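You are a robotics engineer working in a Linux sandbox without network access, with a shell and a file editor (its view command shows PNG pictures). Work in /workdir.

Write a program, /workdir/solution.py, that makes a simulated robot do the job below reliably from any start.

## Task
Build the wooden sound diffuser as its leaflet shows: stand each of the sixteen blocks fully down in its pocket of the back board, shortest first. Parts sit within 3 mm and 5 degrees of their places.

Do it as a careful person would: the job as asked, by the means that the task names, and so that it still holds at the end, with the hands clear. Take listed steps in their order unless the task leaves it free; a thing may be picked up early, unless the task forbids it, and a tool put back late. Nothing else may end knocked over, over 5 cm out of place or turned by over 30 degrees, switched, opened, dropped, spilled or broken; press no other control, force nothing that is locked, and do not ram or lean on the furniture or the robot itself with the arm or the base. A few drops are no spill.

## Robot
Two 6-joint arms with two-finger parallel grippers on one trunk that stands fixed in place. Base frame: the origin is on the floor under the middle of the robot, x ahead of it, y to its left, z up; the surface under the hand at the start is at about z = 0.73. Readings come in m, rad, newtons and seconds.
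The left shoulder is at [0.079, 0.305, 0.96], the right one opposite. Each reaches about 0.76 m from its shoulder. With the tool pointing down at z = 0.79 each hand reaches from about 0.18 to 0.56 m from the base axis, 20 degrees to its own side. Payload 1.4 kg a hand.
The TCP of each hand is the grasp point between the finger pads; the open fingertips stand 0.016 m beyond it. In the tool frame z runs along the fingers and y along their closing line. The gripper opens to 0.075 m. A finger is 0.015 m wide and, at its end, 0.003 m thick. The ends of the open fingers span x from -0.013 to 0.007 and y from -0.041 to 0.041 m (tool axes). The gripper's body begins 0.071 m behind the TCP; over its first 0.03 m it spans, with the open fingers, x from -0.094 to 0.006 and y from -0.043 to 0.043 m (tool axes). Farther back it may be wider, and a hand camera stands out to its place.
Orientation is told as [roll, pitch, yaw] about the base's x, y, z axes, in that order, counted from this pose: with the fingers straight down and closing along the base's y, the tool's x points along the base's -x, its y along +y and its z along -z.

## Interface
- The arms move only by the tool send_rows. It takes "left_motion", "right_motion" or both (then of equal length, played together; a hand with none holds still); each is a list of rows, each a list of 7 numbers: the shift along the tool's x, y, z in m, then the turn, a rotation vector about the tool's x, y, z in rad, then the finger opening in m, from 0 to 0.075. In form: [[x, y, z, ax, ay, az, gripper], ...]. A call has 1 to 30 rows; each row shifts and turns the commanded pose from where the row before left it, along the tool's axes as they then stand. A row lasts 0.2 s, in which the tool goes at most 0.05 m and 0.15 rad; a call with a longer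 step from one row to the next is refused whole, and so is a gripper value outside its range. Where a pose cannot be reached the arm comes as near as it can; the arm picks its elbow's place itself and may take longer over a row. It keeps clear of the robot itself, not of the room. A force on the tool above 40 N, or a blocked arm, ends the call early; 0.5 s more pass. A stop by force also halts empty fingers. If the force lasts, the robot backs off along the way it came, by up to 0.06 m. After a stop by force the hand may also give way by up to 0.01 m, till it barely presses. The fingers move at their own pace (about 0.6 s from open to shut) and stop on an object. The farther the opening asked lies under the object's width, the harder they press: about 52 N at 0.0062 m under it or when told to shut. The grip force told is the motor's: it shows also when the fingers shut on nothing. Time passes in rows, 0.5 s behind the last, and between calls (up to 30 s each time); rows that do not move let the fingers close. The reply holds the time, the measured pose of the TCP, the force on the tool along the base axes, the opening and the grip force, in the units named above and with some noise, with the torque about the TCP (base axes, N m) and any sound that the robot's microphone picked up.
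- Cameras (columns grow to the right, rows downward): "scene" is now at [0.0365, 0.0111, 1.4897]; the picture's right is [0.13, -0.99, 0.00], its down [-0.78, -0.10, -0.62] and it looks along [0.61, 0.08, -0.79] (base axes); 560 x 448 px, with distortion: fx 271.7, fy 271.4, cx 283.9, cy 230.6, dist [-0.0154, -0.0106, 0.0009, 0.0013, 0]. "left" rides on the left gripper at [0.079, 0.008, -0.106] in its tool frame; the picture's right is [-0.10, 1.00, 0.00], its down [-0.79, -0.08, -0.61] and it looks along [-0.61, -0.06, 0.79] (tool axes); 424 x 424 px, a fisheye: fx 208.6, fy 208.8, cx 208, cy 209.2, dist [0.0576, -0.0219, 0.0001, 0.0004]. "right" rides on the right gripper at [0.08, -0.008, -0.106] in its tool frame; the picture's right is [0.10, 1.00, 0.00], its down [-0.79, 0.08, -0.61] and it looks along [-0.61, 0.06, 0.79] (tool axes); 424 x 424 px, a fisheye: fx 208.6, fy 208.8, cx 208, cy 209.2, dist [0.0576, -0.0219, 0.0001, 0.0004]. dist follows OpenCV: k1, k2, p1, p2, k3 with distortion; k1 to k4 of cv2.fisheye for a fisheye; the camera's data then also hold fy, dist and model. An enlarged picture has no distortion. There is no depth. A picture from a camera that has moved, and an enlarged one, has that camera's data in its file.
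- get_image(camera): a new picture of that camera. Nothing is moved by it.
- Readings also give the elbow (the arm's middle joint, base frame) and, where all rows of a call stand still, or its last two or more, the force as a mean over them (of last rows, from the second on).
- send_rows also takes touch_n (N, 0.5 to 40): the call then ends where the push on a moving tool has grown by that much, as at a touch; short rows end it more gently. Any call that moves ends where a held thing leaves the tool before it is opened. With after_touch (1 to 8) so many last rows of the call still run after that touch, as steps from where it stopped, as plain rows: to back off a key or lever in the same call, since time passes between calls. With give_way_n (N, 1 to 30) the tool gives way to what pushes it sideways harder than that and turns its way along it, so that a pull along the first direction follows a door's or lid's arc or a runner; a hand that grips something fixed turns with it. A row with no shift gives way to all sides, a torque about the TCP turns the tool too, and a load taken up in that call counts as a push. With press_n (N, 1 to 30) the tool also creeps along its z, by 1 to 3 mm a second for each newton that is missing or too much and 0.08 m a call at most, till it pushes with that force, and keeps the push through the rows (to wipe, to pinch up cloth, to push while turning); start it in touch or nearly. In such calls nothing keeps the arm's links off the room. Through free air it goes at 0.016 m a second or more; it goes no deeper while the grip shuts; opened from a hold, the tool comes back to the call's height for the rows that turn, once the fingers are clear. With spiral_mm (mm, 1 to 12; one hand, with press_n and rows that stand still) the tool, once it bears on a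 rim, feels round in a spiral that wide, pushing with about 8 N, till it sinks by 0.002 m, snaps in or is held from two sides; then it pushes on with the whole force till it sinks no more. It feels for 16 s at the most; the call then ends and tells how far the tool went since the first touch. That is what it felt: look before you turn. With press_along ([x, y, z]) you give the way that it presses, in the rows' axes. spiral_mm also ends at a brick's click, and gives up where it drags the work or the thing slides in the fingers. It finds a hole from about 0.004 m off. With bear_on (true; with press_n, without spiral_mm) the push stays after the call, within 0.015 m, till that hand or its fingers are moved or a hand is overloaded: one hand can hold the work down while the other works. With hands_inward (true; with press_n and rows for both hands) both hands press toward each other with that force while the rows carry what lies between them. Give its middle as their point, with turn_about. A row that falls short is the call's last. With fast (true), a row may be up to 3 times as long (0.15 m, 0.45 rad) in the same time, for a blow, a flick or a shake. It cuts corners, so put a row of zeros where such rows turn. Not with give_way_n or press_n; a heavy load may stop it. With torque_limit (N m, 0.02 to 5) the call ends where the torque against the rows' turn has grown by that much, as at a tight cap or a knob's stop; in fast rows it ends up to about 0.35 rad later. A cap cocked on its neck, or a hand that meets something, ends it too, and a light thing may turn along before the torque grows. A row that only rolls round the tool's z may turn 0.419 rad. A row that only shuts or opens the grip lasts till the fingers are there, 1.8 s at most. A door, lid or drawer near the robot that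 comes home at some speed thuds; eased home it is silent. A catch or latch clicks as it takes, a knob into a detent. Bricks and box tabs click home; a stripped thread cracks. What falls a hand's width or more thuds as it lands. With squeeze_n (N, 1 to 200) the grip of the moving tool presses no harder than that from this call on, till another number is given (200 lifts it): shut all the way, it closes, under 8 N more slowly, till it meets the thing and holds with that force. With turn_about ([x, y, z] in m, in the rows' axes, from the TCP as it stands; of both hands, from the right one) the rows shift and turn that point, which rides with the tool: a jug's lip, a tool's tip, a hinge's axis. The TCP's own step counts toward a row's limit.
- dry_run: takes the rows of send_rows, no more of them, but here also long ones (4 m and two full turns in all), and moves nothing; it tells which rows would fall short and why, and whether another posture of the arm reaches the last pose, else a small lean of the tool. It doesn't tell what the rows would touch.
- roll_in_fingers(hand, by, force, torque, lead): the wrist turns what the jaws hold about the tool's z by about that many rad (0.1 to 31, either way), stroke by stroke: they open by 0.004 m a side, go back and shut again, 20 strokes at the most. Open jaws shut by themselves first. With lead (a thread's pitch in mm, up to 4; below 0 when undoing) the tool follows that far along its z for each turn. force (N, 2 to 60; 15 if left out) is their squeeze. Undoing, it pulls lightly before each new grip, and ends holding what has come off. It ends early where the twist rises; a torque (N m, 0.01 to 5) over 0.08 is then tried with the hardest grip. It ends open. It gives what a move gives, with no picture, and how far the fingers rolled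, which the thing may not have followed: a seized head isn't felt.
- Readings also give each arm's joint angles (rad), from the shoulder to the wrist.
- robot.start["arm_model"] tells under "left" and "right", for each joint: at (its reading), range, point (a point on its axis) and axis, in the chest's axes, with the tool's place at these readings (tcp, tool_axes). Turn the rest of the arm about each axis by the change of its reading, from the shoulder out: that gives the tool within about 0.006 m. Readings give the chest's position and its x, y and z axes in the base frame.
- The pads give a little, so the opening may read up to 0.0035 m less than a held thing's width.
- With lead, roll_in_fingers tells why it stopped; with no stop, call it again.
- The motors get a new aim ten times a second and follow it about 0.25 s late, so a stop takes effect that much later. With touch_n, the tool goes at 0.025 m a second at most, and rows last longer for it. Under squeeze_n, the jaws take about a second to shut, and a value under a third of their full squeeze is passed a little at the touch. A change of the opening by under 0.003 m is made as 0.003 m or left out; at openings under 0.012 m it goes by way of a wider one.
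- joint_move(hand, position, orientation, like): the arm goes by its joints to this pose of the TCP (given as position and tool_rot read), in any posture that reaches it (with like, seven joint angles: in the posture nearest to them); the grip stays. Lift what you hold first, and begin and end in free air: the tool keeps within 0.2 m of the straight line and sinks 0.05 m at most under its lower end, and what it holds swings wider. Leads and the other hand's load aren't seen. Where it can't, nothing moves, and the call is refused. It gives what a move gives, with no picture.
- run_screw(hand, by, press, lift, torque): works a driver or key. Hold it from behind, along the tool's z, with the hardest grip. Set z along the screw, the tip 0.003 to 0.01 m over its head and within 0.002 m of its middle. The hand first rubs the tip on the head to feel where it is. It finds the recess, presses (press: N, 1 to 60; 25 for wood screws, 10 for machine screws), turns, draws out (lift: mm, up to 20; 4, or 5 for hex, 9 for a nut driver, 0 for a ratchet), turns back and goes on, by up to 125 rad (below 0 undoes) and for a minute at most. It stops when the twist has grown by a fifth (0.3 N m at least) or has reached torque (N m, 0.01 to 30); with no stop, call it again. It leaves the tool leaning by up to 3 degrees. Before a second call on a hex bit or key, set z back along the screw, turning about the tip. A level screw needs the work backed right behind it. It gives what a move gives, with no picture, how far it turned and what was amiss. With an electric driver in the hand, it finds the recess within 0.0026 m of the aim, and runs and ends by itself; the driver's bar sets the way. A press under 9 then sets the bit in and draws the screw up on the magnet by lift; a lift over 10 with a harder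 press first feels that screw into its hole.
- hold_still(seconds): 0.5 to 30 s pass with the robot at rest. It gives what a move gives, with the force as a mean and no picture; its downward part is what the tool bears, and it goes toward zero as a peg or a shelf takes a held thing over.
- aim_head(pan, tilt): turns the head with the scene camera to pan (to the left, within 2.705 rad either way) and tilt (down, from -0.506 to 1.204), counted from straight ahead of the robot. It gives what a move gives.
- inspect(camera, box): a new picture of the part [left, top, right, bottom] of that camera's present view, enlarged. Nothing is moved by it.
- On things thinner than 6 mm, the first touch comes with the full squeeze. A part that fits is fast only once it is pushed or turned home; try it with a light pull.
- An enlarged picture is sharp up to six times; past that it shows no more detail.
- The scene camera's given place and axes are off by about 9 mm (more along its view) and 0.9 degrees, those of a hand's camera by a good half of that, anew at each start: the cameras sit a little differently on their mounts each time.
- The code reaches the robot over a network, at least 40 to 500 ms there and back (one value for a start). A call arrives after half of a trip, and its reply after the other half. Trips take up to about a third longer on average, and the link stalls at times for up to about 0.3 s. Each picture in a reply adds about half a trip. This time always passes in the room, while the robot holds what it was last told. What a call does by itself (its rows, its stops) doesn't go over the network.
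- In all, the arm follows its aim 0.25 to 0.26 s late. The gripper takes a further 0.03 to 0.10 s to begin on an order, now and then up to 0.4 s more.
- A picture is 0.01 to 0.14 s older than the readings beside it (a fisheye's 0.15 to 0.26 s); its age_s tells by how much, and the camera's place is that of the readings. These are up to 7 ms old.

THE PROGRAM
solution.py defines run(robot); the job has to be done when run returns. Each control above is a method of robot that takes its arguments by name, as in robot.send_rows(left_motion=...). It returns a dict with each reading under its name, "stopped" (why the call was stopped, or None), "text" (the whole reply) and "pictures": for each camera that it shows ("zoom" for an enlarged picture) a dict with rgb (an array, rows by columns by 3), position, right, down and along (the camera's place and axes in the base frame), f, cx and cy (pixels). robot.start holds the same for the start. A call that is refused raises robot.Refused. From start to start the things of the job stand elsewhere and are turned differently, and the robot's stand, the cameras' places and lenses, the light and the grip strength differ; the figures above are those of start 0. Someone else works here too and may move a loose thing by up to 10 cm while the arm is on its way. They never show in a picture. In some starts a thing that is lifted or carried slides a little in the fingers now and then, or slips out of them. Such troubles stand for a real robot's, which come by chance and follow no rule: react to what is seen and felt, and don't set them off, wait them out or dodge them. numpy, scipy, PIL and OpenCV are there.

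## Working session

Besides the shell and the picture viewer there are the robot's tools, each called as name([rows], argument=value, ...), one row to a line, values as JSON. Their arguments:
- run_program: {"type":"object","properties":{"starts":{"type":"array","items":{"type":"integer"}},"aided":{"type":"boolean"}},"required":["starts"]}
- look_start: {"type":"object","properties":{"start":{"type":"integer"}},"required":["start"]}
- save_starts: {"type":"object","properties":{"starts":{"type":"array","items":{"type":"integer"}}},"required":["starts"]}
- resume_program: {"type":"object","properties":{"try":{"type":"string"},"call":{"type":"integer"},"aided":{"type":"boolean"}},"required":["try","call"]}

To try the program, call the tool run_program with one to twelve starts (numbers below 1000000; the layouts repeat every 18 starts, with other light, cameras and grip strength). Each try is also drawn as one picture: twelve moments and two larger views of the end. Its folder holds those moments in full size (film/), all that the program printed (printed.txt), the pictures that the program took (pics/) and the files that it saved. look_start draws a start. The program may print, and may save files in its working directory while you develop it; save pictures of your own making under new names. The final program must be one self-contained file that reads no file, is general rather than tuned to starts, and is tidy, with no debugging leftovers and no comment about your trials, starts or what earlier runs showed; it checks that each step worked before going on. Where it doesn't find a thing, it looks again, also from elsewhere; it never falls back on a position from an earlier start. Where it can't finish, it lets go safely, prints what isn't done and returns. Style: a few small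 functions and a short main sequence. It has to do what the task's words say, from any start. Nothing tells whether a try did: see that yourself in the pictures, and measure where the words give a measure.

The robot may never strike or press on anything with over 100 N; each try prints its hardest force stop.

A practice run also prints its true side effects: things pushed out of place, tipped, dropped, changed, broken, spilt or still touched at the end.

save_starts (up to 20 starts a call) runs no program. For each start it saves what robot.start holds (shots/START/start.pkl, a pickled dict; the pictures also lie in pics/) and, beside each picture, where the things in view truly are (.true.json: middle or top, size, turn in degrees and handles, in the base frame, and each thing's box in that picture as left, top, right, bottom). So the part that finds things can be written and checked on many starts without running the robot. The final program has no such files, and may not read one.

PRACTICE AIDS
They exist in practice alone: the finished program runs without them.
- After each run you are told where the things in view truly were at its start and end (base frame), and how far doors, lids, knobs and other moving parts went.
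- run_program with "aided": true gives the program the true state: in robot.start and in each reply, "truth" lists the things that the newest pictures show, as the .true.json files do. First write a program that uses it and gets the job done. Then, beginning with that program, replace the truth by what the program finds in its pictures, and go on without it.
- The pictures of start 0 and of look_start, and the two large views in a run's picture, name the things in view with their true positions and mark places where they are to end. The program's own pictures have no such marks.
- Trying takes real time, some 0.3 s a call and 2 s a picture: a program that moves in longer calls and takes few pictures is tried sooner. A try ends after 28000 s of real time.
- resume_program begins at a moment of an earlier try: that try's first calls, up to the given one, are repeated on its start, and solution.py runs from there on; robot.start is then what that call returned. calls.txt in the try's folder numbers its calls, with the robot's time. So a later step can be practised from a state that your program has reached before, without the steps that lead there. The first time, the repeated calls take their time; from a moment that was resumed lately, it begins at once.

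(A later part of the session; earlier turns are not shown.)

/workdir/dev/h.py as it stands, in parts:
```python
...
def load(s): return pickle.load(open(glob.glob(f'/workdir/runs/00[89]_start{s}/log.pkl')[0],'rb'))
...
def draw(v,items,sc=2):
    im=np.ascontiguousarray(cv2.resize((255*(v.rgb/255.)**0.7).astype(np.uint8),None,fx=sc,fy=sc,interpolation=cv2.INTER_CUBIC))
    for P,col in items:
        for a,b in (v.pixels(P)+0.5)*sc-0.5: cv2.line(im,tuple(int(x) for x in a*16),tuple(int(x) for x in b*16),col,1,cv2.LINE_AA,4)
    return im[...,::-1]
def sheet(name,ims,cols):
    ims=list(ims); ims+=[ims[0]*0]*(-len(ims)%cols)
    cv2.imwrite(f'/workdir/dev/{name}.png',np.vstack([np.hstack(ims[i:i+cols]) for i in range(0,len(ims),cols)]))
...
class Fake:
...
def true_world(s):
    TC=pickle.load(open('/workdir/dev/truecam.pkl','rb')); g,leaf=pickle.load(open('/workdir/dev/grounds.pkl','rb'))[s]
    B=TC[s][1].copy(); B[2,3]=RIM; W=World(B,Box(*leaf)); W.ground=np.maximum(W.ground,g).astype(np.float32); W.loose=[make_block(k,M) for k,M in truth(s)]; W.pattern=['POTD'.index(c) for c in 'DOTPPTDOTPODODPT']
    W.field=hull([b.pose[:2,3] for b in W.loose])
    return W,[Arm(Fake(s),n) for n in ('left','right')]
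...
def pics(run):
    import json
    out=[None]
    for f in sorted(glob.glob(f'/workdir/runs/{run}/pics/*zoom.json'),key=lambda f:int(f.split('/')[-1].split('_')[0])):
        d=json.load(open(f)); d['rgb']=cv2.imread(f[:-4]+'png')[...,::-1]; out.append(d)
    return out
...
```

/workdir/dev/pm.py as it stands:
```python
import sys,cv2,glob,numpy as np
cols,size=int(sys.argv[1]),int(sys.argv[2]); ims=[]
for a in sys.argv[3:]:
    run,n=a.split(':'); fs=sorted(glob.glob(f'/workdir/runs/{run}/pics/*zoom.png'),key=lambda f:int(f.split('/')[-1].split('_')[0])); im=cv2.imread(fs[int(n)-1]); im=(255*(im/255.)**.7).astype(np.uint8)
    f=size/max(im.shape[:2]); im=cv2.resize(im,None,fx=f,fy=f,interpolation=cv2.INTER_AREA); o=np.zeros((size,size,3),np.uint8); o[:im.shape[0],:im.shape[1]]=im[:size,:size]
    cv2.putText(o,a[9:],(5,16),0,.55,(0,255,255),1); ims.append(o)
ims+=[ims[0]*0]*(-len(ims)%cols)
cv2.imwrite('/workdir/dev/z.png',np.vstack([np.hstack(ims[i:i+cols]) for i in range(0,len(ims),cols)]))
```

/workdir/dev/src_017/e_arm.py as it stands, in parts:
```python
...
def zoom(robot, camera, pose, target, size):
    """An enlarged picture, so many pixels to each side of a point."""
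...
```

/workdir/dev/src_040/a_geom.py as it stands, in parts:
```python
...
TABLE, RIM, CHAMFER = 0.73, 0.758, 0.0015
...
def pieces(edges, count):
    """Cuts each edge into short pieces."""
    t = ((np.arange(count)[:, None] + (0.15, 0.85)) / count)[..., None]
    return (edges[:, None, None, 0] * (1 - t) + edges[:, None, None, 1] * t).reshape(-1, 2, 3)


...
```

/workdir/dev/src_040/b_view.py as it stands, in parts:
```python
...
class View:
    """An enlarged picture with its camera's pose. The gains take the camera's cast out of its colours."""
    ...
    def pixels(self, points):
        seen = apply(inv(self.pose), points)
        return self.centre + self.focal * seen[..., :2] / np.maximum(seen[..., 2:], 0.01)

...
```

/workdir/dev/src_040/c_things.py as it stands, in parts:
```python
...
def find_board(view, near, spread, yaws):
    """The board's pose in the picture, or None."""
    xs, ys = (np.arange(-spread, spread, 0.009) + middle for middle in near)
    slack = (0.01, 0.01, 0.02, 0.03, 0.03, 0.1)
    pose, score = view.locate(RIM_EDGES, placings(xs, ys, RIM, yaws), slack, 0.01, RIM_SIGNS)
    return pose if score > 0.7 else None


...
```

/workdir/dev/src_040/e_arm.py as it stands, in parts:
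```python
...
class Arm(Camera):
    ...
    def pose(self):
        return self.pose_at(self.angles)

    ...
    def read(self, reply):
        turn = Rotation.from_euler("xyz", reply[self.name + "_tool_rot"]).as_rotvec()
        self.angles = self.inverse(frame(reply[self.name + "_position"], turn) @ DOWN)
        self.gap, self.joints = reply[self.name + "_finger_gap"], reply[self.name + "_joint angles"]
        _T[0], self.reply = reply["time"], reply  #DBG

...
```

View /workdir/dev/z.png

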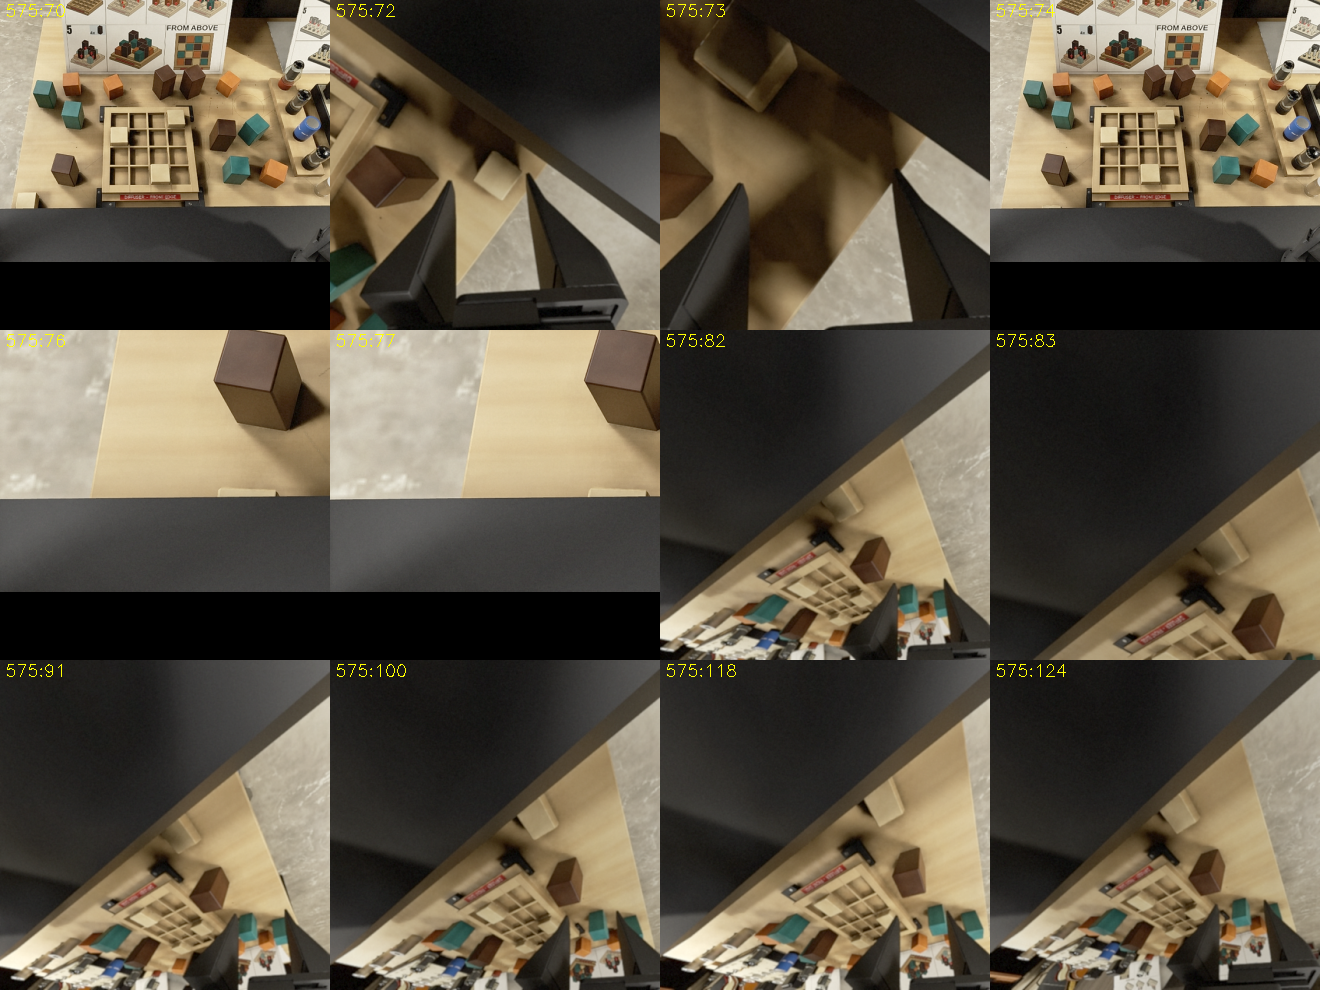

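```bash
cd /workdir/dev; cat > tl.py <<'E'
import glob,json,sys
run=sys.argv[1]; lo,hi=int(sys.argv[2]),int(sys.argv[3])
calls=[l.split() for l in open(f'/workdir/runs/{run}/calls.txt')]
fs=sorted(glob.glob(f'/workdir/runs/{run}/pics/*zoom.json'),key=lambda f:int(f.split('/')[-1].split('_')[0]))
ins=[c for c in calls if c[3]=='inspect']; last=None
for i,(f,c) in enumerate(zip(fs,ins),1):
    p=[round(x,2) for x in json.load(open(f))['position']]
    if lo<=i<=hi and p!=last: print(f'p{i} c{c[0]} {float(c[1]):.0f}s','H' if p[2]>1.3 else '%.2f,%.2f,%.2f'%tuple(p),end=' | ')
    last=p
E
python tl.py 041_start575 133 560
```

```text
p133 c245 413s 0.27,0.18,1.04 | p142 c257 437s 0.29,-0.29,1.05 | p151 c269 458s 0.19,0.30,1.03 | p156 c274 467s 0.19,0.29,1.03 | p160 c281 478s 0.19,-0.40,0.99 | p162 c284 482s 0.20,-0.40,1.04 | p171 c294 500s 0.18,-0.05,0.98 | p173 c297 502s 0.18,-0.04,0.99 | p175 c302 512s 0.34,0.12,1.01 | p184 c314 534s 0.36,-0.23,1.02 | p193 c326 554s 0.34,0.25,1.02 | p202 c338 572s 0.35,-0.36,1.02 | p211 c350 590s 0.29,0.20,1.05 | p220 c362 608s 0.30,-0.30,1.06 | p229 c372 623s 0.18,-0.32,0.99 | p231 c375 626s 0.18,-0.33,0.99 | p233 c379 631s H | p241 c388 646s 0.18,0.24,0.97 | p250 c398 660s 0.18,0.27,0.98 | p259 c408 673s 0.18,0.21,0.98 | p262 c412 679s 0.18,0.09,0.98 | p264 c415 683s 0.18,0.18,0.98 | p273 c427 702s 0.19,-0.24,0.99 | p282 c439 720s 0.18,0.23,0.98 | p291 c449 735s 0.18,0.09,0.98 | p293 c452 740s 0.27,0.19,1.04 | p302 c464 763s 0.29,-0.29,1.04 | p311 c476 785s 0.18,0.29,1.03 | p320 c488 806s 0.18,-0.40,0.98 | p322 c491 810s 0.20,-0.40,1.05 | p331 c503 833s 0.34,0.12,1.01 | p340 c515 855s 0.36,-0.23,1.02 | p349 c527 873s 0.30,0.22,0.98 | p351 c530 876s 0.34,0.26,1.01 | p353 c532 881s 0.34,0.26,1.02 | p360 c542 895s 0.35,-0.36,1.02 | p369 c554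 912s 0.29,0.20,1.05 | p378 c564 926s 0.43,0.18,0.89 | p380 c570 935s 0.30,-0.31,1.06 | p389 c581 951s H | p399 c592 969s 0.18,0.24,0.97 | p408 c602 982s 0.18,0.27,0.98 | p417 c612 995s 0.18,0.21,0.98 | p426 c622 1009s 0.18,0.10,0.98 | p428 c627 1017s 0.22,0.48,1.14 | p429 c629 1019s 0.22,0.35,1.13 | p430 c631 1022s 0.22,0.41,1.13 | p431 c633 1025s 0.35,0.47,1.08 | p432 c635 1028s 0.34,0.35,1.08 | p433 c637 1030s 0.34,0.41,1.09 | p434 c641 1038s 0.23,-0.48,1.14 | p435 c643 1040s 0.23,-0.36,1.14 | p436 c645 1042s 0.23,-0.42,1.14 | p437 c647 1046s 0.36,-0.48,1.09 | p438 c649 1048s 0.35,-0.36,1.09 | p439 c651 1050s 0.35,-0.42,1.09 | p440 c655 1060s 0.15,0.15,0.94 | p441 c657 1062s 0.16,0.15,0.93 | p443 c663 1073s 0.25,0.21,0.92 | p445 c673 1090s H | p447 c676 1095s 0.16,0.10,0.99 | p448 c678 1098s 0.14,0.10,0.93 | p449 c687 1116s H | p451 c690 1125s 0.26,0.18,1.04 | p460 c702 1148s 0.29,-0.29,1.04 | p469 c712 1164s 0.18,-0.31,0.99 | p471 c717 1172s 0.18,0.29,1.03 | p480 c729 1191s 0.18,-0.40,0.99 | p482 c732 1195s 0.20,-0.40,1.04 | p485 c735 1201s 0.20,-0.40,1.05 | p491 c744 1218s 0.17,-0.09,0.98 | p493 c747 1222s 0.35,0.13,1.02 | p502 c759 1244s 0.36,-0.23,1.02 | p511 c771 1265s 0.34,0.25,1.01 | p520 c783 1285s 0.35,-0.36,1.02 | p529 c795 1301s 0.29,0.21,1.05 | p538 c807 1316s 0.30,-0.30,1.06 | p547 c817 1330s 0.18,-0.32,0.99 | p551 c824 1338s H | p553 c827 1346s 0.27,0.19,1.03 | p554 c829 1354s 0.18,0.11,0.98 | p558 c837 1366s 0.29,-0.29,1.04 | 
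```

```bash
cd /workdir/dev; python pm.py 4 330 $(for n in 133 151 175 193 211 426 427 440 441 445 447 448; do echo 041_start575:$n; done); sed -n 67,110p ../src/a_geom.py; cat ../src/c_things.py | sed -n 95,260p
```

```text
Box = namedtuple("Box", "pose half")
CORNERS = grid((-1, 1), (-1, 1), (-1, 1))
CUBE_EDGES = np.array([(a, b) for a, b in itertools.combinations(CORNERS, 2) if (a != b).sum() == 1])
DOWN = frame(turn=(0, np.pi, 0))
POCKETS = grid(np.linspace(1.5, -1.5, 4) * PITCH, np.linspace(1.5, -1.5, 4) * PITCH, [0])
RIM_EDGES = np.concatenate([pieces(square(centre, POCKET / 2), 3) for centre in POCKETS]
                           + [pieces(square(0, BOARD_HALF), 12)])
RIM_SIGNS = np.r_[np.ones(192), np.zeros(48)]
PLATE_EDGE, PLATE_TOP, PLATE_UNDERSIDE = 0.162, 0.86, 0.79
ROBOT_PLATE = Box(frame((PLATE_EDGE - 0.195, 0, PLATE_TOP - 0.035)), np.array((0.2, 0.4, 0.037)))
CELL, MAP_CORNER, MAP_SHAPE = 0.002, np.array((0.1, -0.6)), (400, 520)


def grown(boxes, margin):
    return [Box(box.pose, box.half + margin) for box in boxes]


def inside(points, box):
    return (abs(apply(inv(box.pose), points)) < box.half).all(-1)


def disc(radius):
    return cv2.getStructuringElement(cv2.MORPH_ELLIPSE, (2 * int(radius) + 1,) * 2)


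def cell_of(points):
    """The cells of a height map that lie under these points."""
    cells = np.clip(np.rint((points[..., :2] - MAP_CORNER) / CELL).astype(np.int32), 0, np.int32(MAP_SHAPE) - 1)
    return cells[..., 0], cells[..., 1]


def rule_out(cells, pose, radius):
    cv2.circle(cells, tuple(map(int, cell_of(pose[:3, 3])[::-1])), int(radius / CELL), 0, -1)


def stamp(heights, boxes):
    """Raises a height map to the tops of these boxes."""
    for box in boxes:
        for axis in np.nonzero(abs(box.pose[2, :3]) > 0.05)[0]:
            spans = [np.linspace(-half, half, int(1600 * half) + 2) for half in box.half]
            spans[axis] = [np.sign(box.pose[2, axis]) * box.half[axis]]
            points = apply(box.pose, grid(*spans))
            np.maximum.at(heights, cell_of(points), points[:, 2])
    return norm(apply(other.pose - block.pose, CORNERS * block.half), axis=1).max()


def is_flat(block, within=0.001):
    return apart(block, on_table(block)) < within


def is_upright(block):
    return abs(block.pose[2, 2]) > 0.999


def coloured(rgb, kind):
    red, yellow, light = tints(rgb)
    return [(abs(red - 0.14) < 0.2) & (abs(yellow - 0.34) < 0.3) & (light > 3.4),
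            (red > 0.3) & (yellow > 0.25) & (yellow + 0.7 * light > 3.3),
            red < -0.1,
            (red > 0.55 * yellow) & (yellow < 0.65) & (light < 4.7)][kind]


def outline(view, block, boxes):
    """The pieces of a block's chamfered edges that should be in view."""
    beyond = (BLOCK_SIDES * apply(inv(block.pose), view.pose[:3, 3]) - block.half) * abs(BLOCK_SIDES)
    faces = beyond > 0
    insets = np.where(faces.sum(1, keepdims=True) == 2, 0.5, faces == (beyond.sum(1, keepdims=True) > -CHAMFER))
    edges = (BLOCK_PIECES * block.half - CHAMFER * (insets * BLOCK_SIDES)[:, None])[faces.any(1)]
    return edges[view.shows(apply(block.pose, edges), boxes).all(1)]


def refit(view, block, boxes, slack=None):
    """The block as the picture shows it, how well it agrees and how much of it is in view. A flat one stays flat."""
    flat, up = is_flat(block), abs(block.pose[2, :3]) > 0.9
    if slack is None:
        slack = np.r_[0.005 * ~up, 0.15 * up] + 1e-5 if flat else np.repeat((0.005, 0.1), 3)
    for span in (0.005, 0.002):
        pose, agree = view.fit(outline(view, block, boxes), block.pose, slack, span)
        block = block._replace(pose=pose)
    top = apply(pose, BLOCK_SKIN[np.trunc(BLOCK_SKIN) @ pose[2, :3] > 0.57] * block.half)
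    shown = view.shows(top, boxes)
    colour = coloured(view.colours(top[shown]), block.kind).sum() / max(shown.sum(), 1)
    edges = agree.sum() / (len(agree) + 3)
    score = edges * np.clip(colour / 0.75, 0.65, 1)  # glare can wash the colour out
    return Sighting(on_table(block) if flat else block, score, min(len(agree) / 32, shown.mean()), edges)


def score_of(sighting):
    return sighting.score


def refit_widely(view, block, boxes, stances=None):
    """The same for a block that may be a finger's width from where it was thought to be, or in another stance."""
    steps = np.linspace(-0.012, 0.012, 9)
    if stances is None:
        stances = yawed(np.linspace(-0.2, 0.2, 5)) @ frame(-block.pose[:3, 3]) @ block.pose
    else:
        block = on_table(block._replace(pose=frame(block.pose[:3, 3]) @ stances[0]))
    poses = ranked(view, block.kind, block.pose[:3, 3] + grid(steps, steps, [0]), stances, [], 0.002)
    return max((refit(view, block._replace(pose=pose), boxes) for pose in poses[:6]), key=score_of)


def ranked(view, kind, spots, stances, boxes, blur):
    """All poses of a block at these spots, the likeliest first."""
    poses, half = (frame(spots)[:, None] @ stances).reshape(-1, 4, 4), make_block(kind, None).half
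    if not len(poses):
        return poses
    eyes = ((view.pose[:3, 3] - poses[:, None, :3, 3]) @ poses[:, :3, :3])
    facing = (CUBE_EDGES.mean(1) * eyes > half).any(-1).repeat(2, axis=1)
    return poses[np.argsort(-view.scan(pieces(CUBE_EDGES, 2) * half, poses, blur, facing, boxes))]


def convincing(sighting, boxes, overlap):
    body = apply(sighting.block.pose, BLOCK_SHELL * (sighting.block.half - overlap))
    return sighting.score > LIKELY and sighting.shown > 0.55 and not any(inside(body, box).any() for box in boxes)


def search_flat(view, kind, stances, area, boxes):
    """What looks like blocks of a kind that rest flat on the table, the best first."""
    rise = abs(stances[0, 2, :3]) @ make_block(kind, None).half
    spots = grid(np.arange(*area[0], 0.003), np.arange(*area[1], 0.003), [TABLE + rise])
    probes = spots[:, None] + grid((-0.01, 0.01), (-0.01, 0.01), [rise])
    right = coloured(view.colours(probes), kind)
    spots, probes, right = (array[right.any(1)] for array in (spots, probes, right))
    shown = view.shows(probes, boxes)
    keep = (right & shown).any(1) & (right | ~shown).all(1)
    for box in grown(boxes, 0.012):
        keep &= ~inside(spots - (0, 0, rise - 0.014), box)
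    poses, found = ranked(view, kind, spots[keep], stances, boxes, 0.0015), []
    for _ in range(14):
        if len(poses):
            others = boxes + [sighting.block for sighting in found]
            sighting = refit(view, make_block(kind, poses[0]), others)
            good = convincing(sighting, others, 0.002)
            found += [sighting] * bool(good)
            poses = poses[norm(poses[:, :2, 3] - poses[0, :2, 3], axis=1) > (0.03 if good else 0.008)]
    return sorted(found, key=score_of, reverse=True)


def settle(view, block, boxes, relief):
    """Slides a tumbled block along the line of sight till it rests on something, and fits it there."""
    ray = block.pose[:3, 3] - view.pose[:3, 3]
    poses = frame(np.outer(np.linspace(0.06, -0.06, 61), ray)) @ block.pose
    sunk = shortfall(apply(poses, BLOCK_SHELL * (block.half - 0.002)), relief)
    block = block._replace(pose=poses[np.maximum(sunk, -0.002).argmin()])
    free = refit(view, block, boxes, np.repeat((0.001, 0.1), 3))
    flat = refit(view, on_table(free.block), boxes)
    return flat if is_flat(free.block, 0.008) and flat.score > free.score - 0.1 else free


def search_tumbled(view, kind, spot, boxes, relief):
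    """The best fits of a block in any pose near a spot."""
    steps = np.linspace(-0.018, 0.018, 9)
    spots = spot + grid(steps, steps, [0]) @ view.pose[:3, :3].T
    poses = ranked(view, kind, spots[coloured(view.colours(spots), kind)], TUMBLED, [], 0.002)
    fits = sorted((refit(view, make_block(kind, pose), boxes) for pose in poses[:30]), key=score_of)
    return [settle(view, fit.block, boxes, relief) for fit in fits[-4:]]


def suspects(view, kind, area, boxes, relief, weight):
    """Spots at which a kind's colour shows and no known thing does, the strongest first."""
    sign, scale = view.blank(np.float32(coloured(view.rgb, kind)), boxes) * weight, view.scale((0.42, 0, TABLE))
    spots = grid(np.arange(*area[0], 0.004), np.arange(*area[1], 0.004), [0.02])
    spots[:, 2] += cv2.blur(relief, (15, 15))[cell_of(spots)]
    strength = view.sample(cv2.GaussianBlur(sign, (0, 0), 0.014 * scale), view.pixels(spots))
    strength *= view.shows(spots, [ROBOT_PLATE])
    for _ in range(8):
        if strength.max() > 0.12:
            spot = spots[strength.argmax()]
            strength[norm(view.pixels(spots) - view.pixels(spot), axis=1) < 0.03 * view.scale(spot)] = 0
            yield spot
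```

View /workdir/dev/z.png

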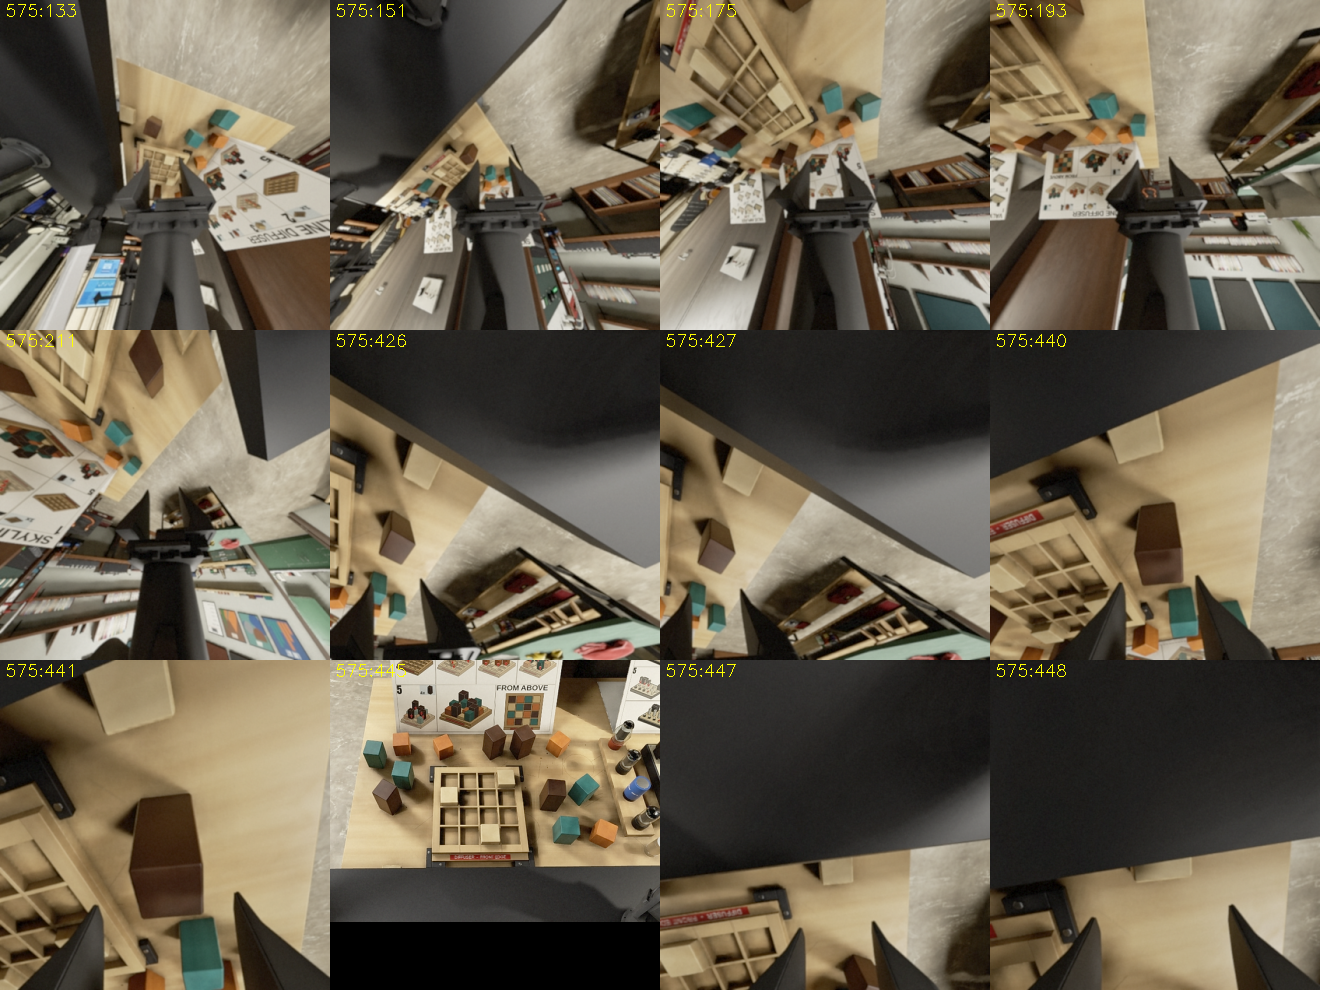

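```bash
cd /workdir/dev; python tl.py 041_start590 150 235; echo; awk '$2>815 && $2<900' ../runs/041_start590/calls.txt | tr '\n' ';'; python -c "
import glob,json
print(open(sorted(glob.glob('/workdir/runs/041_start590/pics/*zoom.json'))[50]).read()[:600])"
```

```text
p150 c428 727s 0.37,-0.08,0.90 | p151 c434 738s 0.37,-0.07,0.88 | p152 c438 744s 0.37,-0.08,0.92 | p153 c442 752s H | p155 c445 756s 0.37,0.29,0.95 | p156 c447 758s 0.37,0.29,0.92 | p158 c460 782s H | p166 c469 794s 0.34,0.22,0.98 | p167 c470 794s 0.35,0.22,0.98 | p173 c477 803s 0.33,0.20,0.98 | p180 c485 812s 0.36,0.20,0.98 | p188 c494 823s 0.34,0.26,0.98 | p194 c501 832s 0.22,0.30,0.98 | p201 c509 841s 0.37,0.25,0.98 | p203 c512 845s 0.27,0.18,1.03 | p212 c524 867s 0.29,-0.29,1.04 | p221 c536 887s 0.19,0.30,1.04 | p222 c537 890s 0.18,0.30,1.04 | p230 c548 907s 0.19,-0.39,1.04 | 
489 816.2 s inspect;490 817.5 s inspect;491 818.8 s inspect;492 819.8 s inspect;493 822.6 s send_rows;494 822.8 s inspect;495 823.5 s inspect;496 824.7 s inspect;497 826.0 s inspect;498 827.1 s inspect;499 828.2 s inspect;500 831.5 s send_rows;501 831.7 s inspect;502 832.4 s inspect;503 833.5 s inspect;504 834.6 s inspect;505 835.8 s inspect;506 836.8 s inspect;507 837.8 s inspect;508 840.8 s send_rows;509 841.0 s inspect;510 841.5 s inspect;511 845.1 s send_rows;512 845.3 s inspect;513 847.7 s inspect;514 849.0 s inspect;515 850.3 s inspect;516 851.6 s inspect;517 852.9 s inspect;518 854.2 s inspect;519 855.4 s inspect;520 856.7 s inspect;521 861.4 s send_rows;522 862.4 s joint_move;523 866.5 s send_rows;524 866.7 s inspect;525 869.1 s inspect;526 870.4 s inspect;527 871.6 s inspect;528 872.9 s inspect;529 874.1 s inspect;530 875.4 s inspect;531 876.6 s inspect;532 877.9 s inspect;533 882.7 s send_rows;534 883.6 s joint_move;535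 886.4 s send_rows;536 886.6 s inspect;537 890.2 s inspect;538 891.4 s inspect;539 892.7 s inspect;540 893.9 s inspect;541 895.1 s inspect;542 896.5 s inspect;543 897.9 s inspect;544 899.1 s inspect;{"position": [0.3609, 0.1585, 0.9729], "right": [0.4448, 0.8955, 0.0045], "down": [0.5595, -0.2819, 0.7795], "along": [0.6993, -0.3442, -0.6265], "f": 356.1, "cx": 319.8, "cy": 410.7, "age_s": 0.191}
```

```bash
cd /workdir/dev; python pm.py 3 430 $(for n in 153 155 156 157 158 166; do echo 041_start590:$n; done); sed -n 445,461p ../runs/041_start590/calls.txt | tr '\n' ';'
```

```text
445 755.9 s inspect;446 758.1 s send_rows;447 758.3 s inspect;448 760.6 s send_rows;449 763.1 s send_rows;450 764.9 s send_rows;451 767.5 s send_rows;452 767.7 s inspect;453 770.1 s send_rows;454 771.0 s joint_move;455 772.4 s send_rows;456 774.5 s send_rows;457 777.2 s send_rows;458 780.7 s send_rows;459 781.6 s joint_move;460 781.9 s inspect;461 782.3 s inspect;
```

View /workdir/dev/z.png

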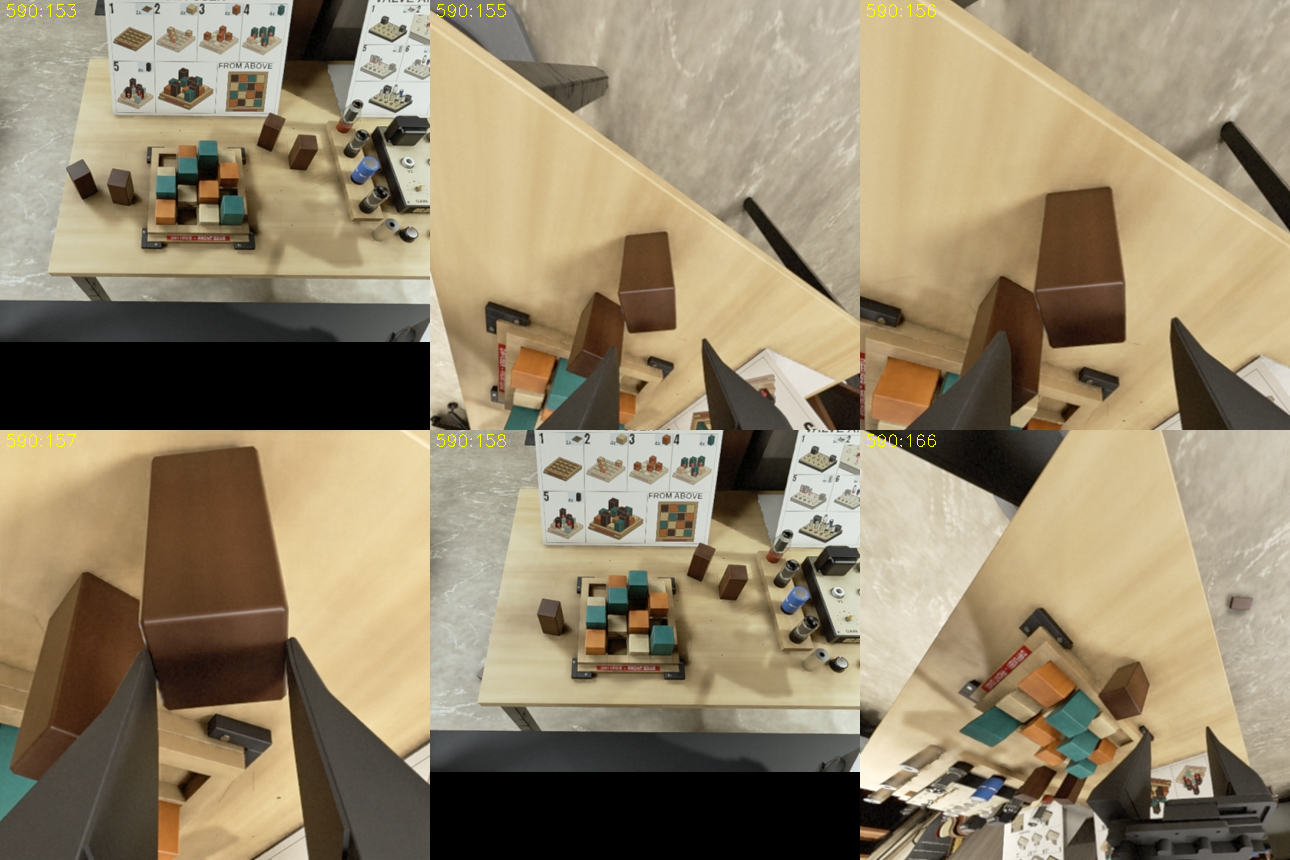

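```bash
cd /workdir/dev; cat c8.py; cat c1all; nproc; python -c "import mujoco" 2>&1; python -c "import numba" 2>&1 | tail -1; which gcc cc g++; sed -n 1,66p ../src/a_geom.py | grep -n -E "^[A-Z_, ]+ = |^def " 
```

```text
from h import *
# offline: travel feasibility for every planned move and sweep
class Sim(Arm):
    def reset(s): pass
    def follow(s,corners,speed,rest=2): s.log.append(np.array(corners)); s.angles=np.array(corners)[-1]
import h
def _d(*a):
    if any(isinstance(x,str) and x.startswith('OUT') for x in a): print('   ',*a)

for s in map(int,sys.argv[1:]):
    W,_=true_world(s); arms=[Sim(Fake(s),n) for n in ('left','right')]; out=[]; rel=0
    for a in arms: a.log=[]; a.angles=a.reach(a.home)
    if 0:
        for ((x,y,z),yaw,lean),a in itertools.product(SWEEPS,arms):
            g=pointing((x,y*a.side+W.board[1,3],z),yaw*a.side,lean); travel(a,W,g); print(a.name,x,y,deg(twist(inv(g)@a.pose)).round(0),round(spare(a.angles),2))
        park(arms,W)
    for a in arms:
        for spot,yaw,lean in BOARD_VIEWS:
            g=pointing(W.point(np.multiply(spot,(1,a.side,1))),yaw*a.side,lean); travel(a,W,g); e=norm((g-a.pose)[:3,3])
            if e>.02 and spot[2]<.175: out.append('cal%s%d:%d'%(a.name[0],yaw,e*1e3))
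        park(arms,W)
    t0=time.time()
    while W.loose:
        m=next_move(arms,W,rel<4); a=m.arm; a.opening=a.gap=.056
        try:
            travel(a,W,backed(m.block.pose@m.grasp,.05)); z1=a.pose[2,3]; l1=lean_of(a.pose)-lean_of(m.block.pose@m.grasp)
            W.forget(m.block); a.held=m.block._replace(pose=inv(m.grasp)); a.angles=a.reach(backed(m.block.pose@m.grasp,.03)); a.opening=0; a.gap=.039
            travel(a,W,raised(m.goal@m.grasp,.0345 if m.pocket is not None else .02)); foot=(a.pose_at(a.log[-1])@a.held.pose)[:,2,3]-HEIGHTS[m.block.kind]/2
            e=norm((a.pose@a.held.pose-m.goal)[:2,3])
            out.append('!%.0f'%(e*1e3) if e>.001 else '.')
            a.held=None; a.angles=a.reach(backed(m.goal@m.grasp,.04)); a.opening=a.gap=.056
            if m.pocket is None: rel+=1; W.loose.append(m.block._replace(pose=m.goal))
            else: rel=0; W.seated[m.pocket]=W.seat(m.pocket)
            park(arms,W)
        except Mishap as e: out.append('MISHAP %s'%e); print(a.name,bool(a.held),a.angles,a.pose[:3,3],a.reach(m.block.pose@m.grasp),a.reach(m.goal@m.grasp),m.block.pose[:3,3],m.goal[:3,3]); break
    print(s,' '.join(out),'%.0fs'%(time.time()-t0),flush=True)
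#!/bin/bash
export OMP_NUM_THREADS=1
timeout 560 python ${1:-c1.py} 0 1 2 3 4 5 6 7 8 > o1.txt 2>&1 & timeout 560 python ${1:-c1.py} 9 10 11 12 13 14 15 16 17 > o2.txt 2>&1; wait; cat o1.txt o2.txt
2
ModuleNotFoundError: No module named 'numba'
14:NAMES = ("pale", "orange", "teal", "dark")
15:HEIGHTS = (0.03, 0.05, 0.07, 0.09)
16:WIDTH, PITCH, POCKET, BOARD_HALF, POCKET_DEPTH = 0.04, 0.045, 0.041, 0.104, 0.0125
17:TABLE, RIM, CHAMFER = 0.73, 0.758, 0.0015
26:def frame(shift=(0, 0, 0), turn=(0, 0, 0)):
35:def twist(pose):
39:def apply(pose, points):
45:def grid(*axes):
49:def yawed(angles):
53:def square(centre, half):
58:def pieces(edges, count):
64:def raised(poses, rise):which: no gcc in (/usr/local/sbin:/usr/local/bin:/usr/sbin:/usr/bin:/sbin:/bin)
which: no cc in (/usr/local/sbin:/usr/local/bin:/usr/sbin:/usr/bin:/sbin:/bin)
which: no g++ in (/usr/local/sbin:/usr/local/bin:/usr/sbin:/usr/bin:/sbin:/bin)
```

```bash
cd /workdir; sed -n 1,111p src/e_arm.py; sed -n 186,250p src/e_arm.py; grep -l "held thing left" runs/*/printed.txt | tr '\n' ' '; grep -h "held thing left" runs/*/printed.txt | cut -c1-50 | sort | uniq -c
```

```text
# ---------------------------------------------------------------- the arms

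LINKS = np.array([(0, 0, 0), (0.02, 0, 0), (0, 0, 0.264), (0.245, 0, 0.06), (0, 0, -0.074), (0, 0, 0)])
AXES = np.eye(3)[[2, 1, 1, 1, 0, 2]]
TOOL = frame((-0.044, 0, -0.1663)) @ DOWN
LIMITS = np.array([(-1.7, -1.53, -0.95, -3.1, -1.53, -2.05), (1.7, 2.05, 1.48, -0.035, 1.53, 2.05)])
FRICTION = np.array((0.008, 0.017, 0.014, 0.010, 0.009, 0.010))
WRIST_LEAD = np.array((0, 0, 0, 0.55, 0.55, 0.55))
APPROACH, SHOULDER = np.array((0, 0, 0, -1, 1, 1)), np.eye(6)[1]
FINGER = np.array([(0.016, -0.009, 0.003), (0.002, -0.018, 0.005), (-0.016, -0.033, 0.010),
                   (-0.030, -0.053, 0.018), (-0.045, -0.080, 0.032), (-0.070, -0.097, 0.036)])  # z, back, thickness
FINGER_LINES = np.array([[(6, 0, 15.5), (-4.5, 0, 15.5)], [(-4.5, 0, 15.5), (-16, 0, 3.5)],
                         [(-16, 0, 3.5), (-23, 0, -6)], [(7, 6.3, -7), (7, 2.6, 13.5)],
                         [(7, 11, -21), (7, 6.3, -7)]]) / 1000
PALM = Box(frame((-0.044, 0, -0.085)), np.array((0.052, 0.045, 0.025)))


def pointing(point, yaw, lean):
    """A tool pose that points down, leaning forward by so many degrees."""
    return frame(point, (0, 0, np.radians(yaw))) @ frame(turn=(0, -np.radians(lean), 0)) @ DOWN


@functools.lru_cache(64)
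def hand_points(gap):
    """Points all over the fingers, the palm and the camera, in the tool's frame."""
    z = np.r_[np.arange(0.016, -0.03, -0.005), np.arange(-0.034, -0.071, -0.009)]
    back, thick = (np.interp(-z, -FINGER[:, 0], FINGER[:, i]) for i in (1, 2))
    fingers = [np.c_[0.0075 + share * (back - 0.0075), side * (gap / 2 + face * thick), z]
               for side, face, share in grid((-1, 1), (0, 1), np.linspace(0, 1, 5))]
    palm = apply(PALM.pose, grid(np.linspace(-1, 1, 6), np.linspace(-1, 1, 5), (-1, 1)) * PALM.half)
    camera = grid(np.linspace(0.072, 0.106, 3), np.linspace(-0.024, 0.024, 4), (-0.109, -0.141))
    stalk = grid((0.02, 0.037, 0.055), (-0.015, 0.015), [-0.12])
    return np.concatenate([*fingers, palm, camera, stalk])


def hand_boxes(pose, gap):
    """Boxes that hold the fingers and the palm: what hides the table from the hand's camera."""
    boxes = [Box(frame(((back + 0.008) / 2, side * (gap + thick) / 2, (front + z) / 2)),
                 np.array((0.008 - back, thick + 0.001, front - z)) / 2)
             for (front, _, _), (z, back, thick) in zip(FINGER, FINGER[1:]) for side in (-1, 1)]
    return [Box(pose @ box.pose, box.half) for box in boxes + [PALM]]


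class Arm(Camera):
    """One arm. Its joints' offsets are learnt from pictures and their friction from readings."""

    def __init__(self, robot, name):
        super().__init__(robot, name)
        self.side = 1 if name == "left" else -1
        self.root = np.array((0.06, 0.3 * self.side, 0.96))
        self.home = pointing((0.27, 0.45, 1.0), 20, 0) if name == "left" else pointing((0.25, -0.52, 1.0), -30, 0)
        self.errors, self.doubt = np.zeros(9), np.diag(np.r_[[0.025] * 6, [0.015] * 3] ** 2)
        self.bias, self.friction = np.zeros(6), FRICTION
        self.read(robot.start)
        self.aims, self.adrift, self.opening, self.held = self.angles, False, 0.075, None
        self.mount = inv(self.pose) @ View(self.lens).pose
        self.source, self.failures = None, []  # where the held block was; tool poses at which something went wrong

    def forward(self, angles):
        pose = frame(self.root)
        for i in range(6):
            pose = pose @ frame(LINKS[i], np.multiply.outer(angles[..., i], AXES[i]))
        return pose @ TOOL

    def inverse(self, poses, least_elbow=-np.pi):
        wrist = poses @ inv(TOOL)
        x, y, z = np.moveaxis(wrist[..., :3, 3] - self.root, -1, 0)
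        swing = np.arctan2(y, x)
        turn = yawed(-swing) @ wrist
        pitch = np.arctan2(turn[..., 0, 2], turn[..., 2, 2])
        out, up = np.hypot(x, y) - 0.02 + 0.074 * np.sin(pitch), z + 0.074 * np.cos(pitch)
        upper, fore = norm(LINKS[2]), norm(LINKS[3])
        kink = np.arctan2(LINKS[3, 0], LINKS[3, 2])
        bend = np.arccos(np.clip((out ** 2 + up ** 2 - upper ** 2 - fore ** 2) / (2 * upper * fore), -1, 1))
        bend = np.maximum(bend, least_elbow + kink)
        shoulder = np.arctan2(out, up) - np.arctan2(fore * np.sin(bend), upper + fore * np.cos(bend))
        elbow = bend - kink
        return np.stack([swing, shoulder, elbow, pitch - shoulder - elbow,
                         -np.arcsin(turn[..., 1, 2].clip(-1, 1)), np.arctan2(turn[..., 1, 0], turn[..., 1, 1])], -1)

    def pose_at(self, angles):
        """Where the tool truly is at these readings."""
        return frame(self.errors[6:]) @ self.forward(angles + self.errors[:6])

    def angles_for(self, poses, least_elbow=-np.pi):
        return self.inverse(frame(-self.errors[6:]) @ poses, least_elbow + self.errors[2]) - self.errors[:6]

    @property
    def pose(self):
        return self.pose_at(self.angles)

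    @property
    def eye(self):
        return self.pose @ self.mount

    def rates(self, point):
        """How a point that rides with the tool shifts and turns as each joint turns."""
        moves = self.pose_at(self.angles + 1e-5 * np.eye(6)) @ inv(self.pose)
        return np.array([np.r_[apply(move, point) - point, twist(move)[3:]] for move in moves]).T / 1e-5

    def learn(self, pose):
        """Takes in where a picture has shown the tool to be."""
        self.doubt += np.diag(np.r_[[0.004] * 6, [0.0005] * 3] ** 2)
        for _ in range(2):
            rates = np.c_[self.rates(self.pose[:3, 3]), np.eye(6, 3)]
            miss = np.r_[(pose - self.pose)[:3, 3], twist(pose @ inv(self.pose))[3:]]
            noise = np.diag(np.repeat((1e-4, 5e-4), 3) ** 2)
            gain = self.doubt @ rates.T @ inv(rates @ self.doubt @ rates.T + noise)
            self.errors += gain @ miss
    def holds(self):
        return bool(self.held) and WIDTH - 0.003 < self.gap < 2 * abs(self.held.pose[1, :3]) @ self.held.half + 0.002

    def reach(self, poses):
        return np.clip(self.angles_for(poses, LIMITS[0, 2] + 0.02), LIMITS[0] + 0.02, LIMITS[1] - 0.02)

    def slide(self, pose, speed, rest=2):
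        """Goes to a pose along a straight line."""
        start, shares = self.pose, np.linspace(0, 1, 7)[1:, None]
        step = twist(inv(start) @ pose) * shares
        self.follow(self.reach(start @ frame(step[:, :3], step[:, 3:])), speed, rest)

    def trim(self, miss, within):
        """Clears a miss in x, y and yaw by the wrist alone. Joints stick, so each try backs off and comes again."""
        aims = self.angles + self.bias
        aims += (self.aims - aims) * (0.5, 1, 0.5, 0, 0, 0) + self.friction * APPROACH
        stroke = APPROACH * (2 * FRICTION + 0.013)
        for attempt in range(8):
            error, point = miss()
            if VERBOSE: dbg("trim miss", error * 1e3)  #DBG
            if norm(error * (1, 1, 0.03)) < within * (1 + attempt / 5):
                break
            turns = np.linalg.solve(self.rates(point)[[0, 1, 5], 3:], error).clip(-0.06, 0.06)
            aims[3:] += turns * (1 if attempt < 2 else 0.7)
            self.send([aims + share * stroke for share in (-1, -1, -1, 0.45, -0.3, -0.3, -0.3)])
        dbg("trim", attempt, miss()[0] * 1e3)  #DBG
        if norm(miss()[0] * (1, 1, 0.03)) > 0.006:
            self.halt("the hand can't be lined up")

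    def grip(self, opening):
        self.opening = opening
        self.drive([self.angles], 4)

    def boxes(self, held=True):
        """The hand and what it holds."""
        load = [Box(self.pose @ self.held.pose, self.held.half + 0.002)] if self.held and held else []
        return hand_boxes(self.pose, self.gap) + load
runs/022_start62/printed.txt runs/023_start84/printed.txt runs/028_start107/printed.txt runs/028_start109/printed.txt runs/028_start96/printed.txt runs/031_start130/printed.txt runs/031_start166/printed.txt runs/033_start171/printed.txt runs/033_start187/printed.txt runs/035_start400/printed.txt runs/035_start408/printed.txt runs/038_start489/printed.txt runs/038_start495/printed.txt runs/040_start546/printed.txt runs/040_start548/printed.txt runs/041_start553/printed.txt runs/041_start556/printed.txt runs/041_start590/printed.txt       2 Trying anew: stopped in row 1 (left hand): the hel
      2 Trying anew: stopped in row 10 (left hand): the he
      1 Trying anew: stopped in row 15 (left hand): the he
      1 Trying anew: stopped in row 18 (left hand): the he
      2 Trying anew: stopped in row 4 (right hand): the he
      1 Trying anew: stopped in row 6 (right hand): the he
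      2 Trying anew: stopped in row 7 (left hand): the hel
      6 Trying anew: stopped in row 7 (right hand): the he
      1 Trying anew: stopped in row 8 (right hand): the he
      2 Trying anew: stopped in row 9 (left hand): the hel
```

```bash
cd /workdir/dev; python -c "import mujoco; print(mujoco.__version__)"; python - <<'E'
from h import *
for s in range(18):
    W,_=true_world(s); P=np.array([b.pose[:2,3] for b in W.loose]); print(s,W.board[:2,3],P.min(0)-W.board[:2,3],P.max(0)-W.board[:2,3])
E
python - <<'E'
import json
d=json.load(open('/workdir/shots/14/pics/000_scene.true.json')); print(d.keys()); print({t['name'] for t in d['things']})
E
```

```text
3.10.0
0 [ 0.422 -0.047] [-0.129 -0.289] [0.17  0.271]
1 [ 0.422 -0.047] [-0.129 -0.287] [0.172 0.237]
2 [ 0.422 -0.047] [-0.156 -0.273] [0.168 0.252]
3 [0.472 0.003] [-0.158 -0.283] [0.162 0.264]
4 [ 0.322 -0.047] [-0.14  -0.326] [0.182 0.232]
5 [ 0.422 -0.047] [-0.136 -0.322] [0.175 0.27 ]
6 [ 0.372 -0.047] [-0.146 -0.258] [0.165 0.25 ]
7 [ 0.422 -0.047] [-0.148 -0.305] [0.237 0.268]
8 [ 0.422 -0.047] [-0.132 -0.321] [0.237 0.268]
9 [ 0.472 -0.047] [-0.154 -0.258] [0.166 0.249]
10 [ 0.422 -0.047] [-0.139 -0.281] [0.18  0.251]
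11 [ 0.422 -0.048] [-0.137 -0.289] [0.227 0.257]
12 [ 0.372 -0.047] [-0.144 -0.283] [0.172 0.254]
13 [ 0.422 -0.048] [-0.135 -0.288] [0.188 0.247]
14 [ 0.422 -0.047] [-0.154 -0.315] [0.195 0.261]
15 [0.322 0.003] [-0.133 -0.279] [0.169 0.247]
16 [ 0.472 -0.047] [-0.125 -0.278] [0.233 0.251]
17 [ 0.321 -0.048] [-0.122 -0.282] [0.172 0.262]
dict_keys(['time_s', 'things'])
{'teal diffuser block', 'dark diffuser block', 'orange diffuser block', 'pale diffuser block'}
```

```bash
cd /workdir/dev; sed -n 1,60p ../src/b_view.py | grep -n -A14 "^class View"; python - <<'E'
from h import *
TC=pickle.load(open('truecam.pkl','rb')); ims=[]
for s in (14,3,17,9):
    W,_=true_world(s); v=View(Fake(s).start['pictures']['scene']); v.pose=TC[s][0]; b=W.board[:3,3]
    L=np.array([[(b[0]-.19,b[1]+.3,TABLE),(b[0]+.4,b[1]+.3,TABLE)],[(b[0]-.19,b[1]+.3,TABLE),(b[0]-.19,b[1]-.6,TABLE)]])
    im=draw(v,[(pieces(L,10)[::2],(0,255,0))],3); c=(v.pixels(b+(0,.1,0))*3).astype(int); ims.append(cv2.copyMakeBorder(im,300,300,300,300,0)[c[1]+120:c[1]+480,c[0]+50:c[0]+550])
sheet('z',ims,2)
E
```

```text
5:class View:
6-    """An enlarged picture with its camera's pose. The gains take the camera's cast out of its colours."""
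7-
8-    def __init__(self, picture, gains=1):
9-        rgb = cv2.GaussianBlur(picture["rgb"].astype(np.float32), (0, 0), 0.7)
10-        root = np.sqrt(rgb + 10)
11-        self.rgb, self.tone = rgb * np.float32(gains), 3 * root - 2 * root.mean(2, keepdims=True)
12-        self.focal, self.centre = picture["f"], np.array((picture["cx"], picture["cy"]))
13-        axes = Rotation.from_matrix(np.column_stack([picture[key] for key in ("right", "down", "along")]))
14-        self.pose = frame(picture["position"], axes.as_rotvec())
15-
16-    def pixels(self, points):
17-        seen = apply(inv(self.pose), points)
18-        return self.centre + self.focal * seen[..., :2] / np.maximum(seen[..., 2:], 0.01)
19-
```

View /workdir/dev/z.png

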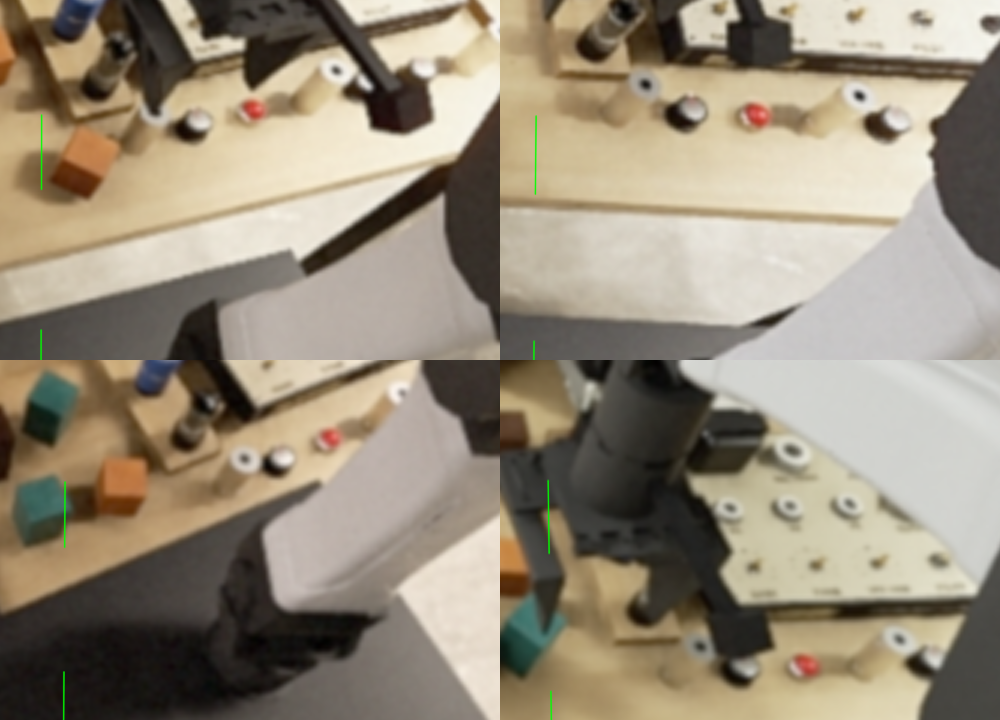

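```bash
cd /workdir/dev; python - <<'E'
from h import *
ims=[]
for run,s in (('041_start590',14),('041_start597',3),('041_start611',17),('040_start549',9)):
    W,_=true_world(s); P=pics(run); p=[q for q in P[1:] if q['position'][2]>1.3 and q['f']<900][-1]; v=View(p); b=W.board[:3,3]
    B=find_board(View([q for q in P[1:8] if q['position'][2]>1.3][1]),b[:2],0.04,[0]); v.pose=W.board@inv(B)@v.pose
    L=np.array([[(b[0]-.19,b[1]+.3,TABLE),(b[0]+.4,b[1]+.3,TABLE)],[(b[0]-.19,b[1]+.3,TABLE),(b[0]-.19,b[1]-.6,TABLE)]])
    ims.append(cv2.resize(draw(v,[(pieces(L,10)[::2],(0,255,0))],1),(560,450)))
sheet('z',ims,2)
E
```

```text
(no output)
```

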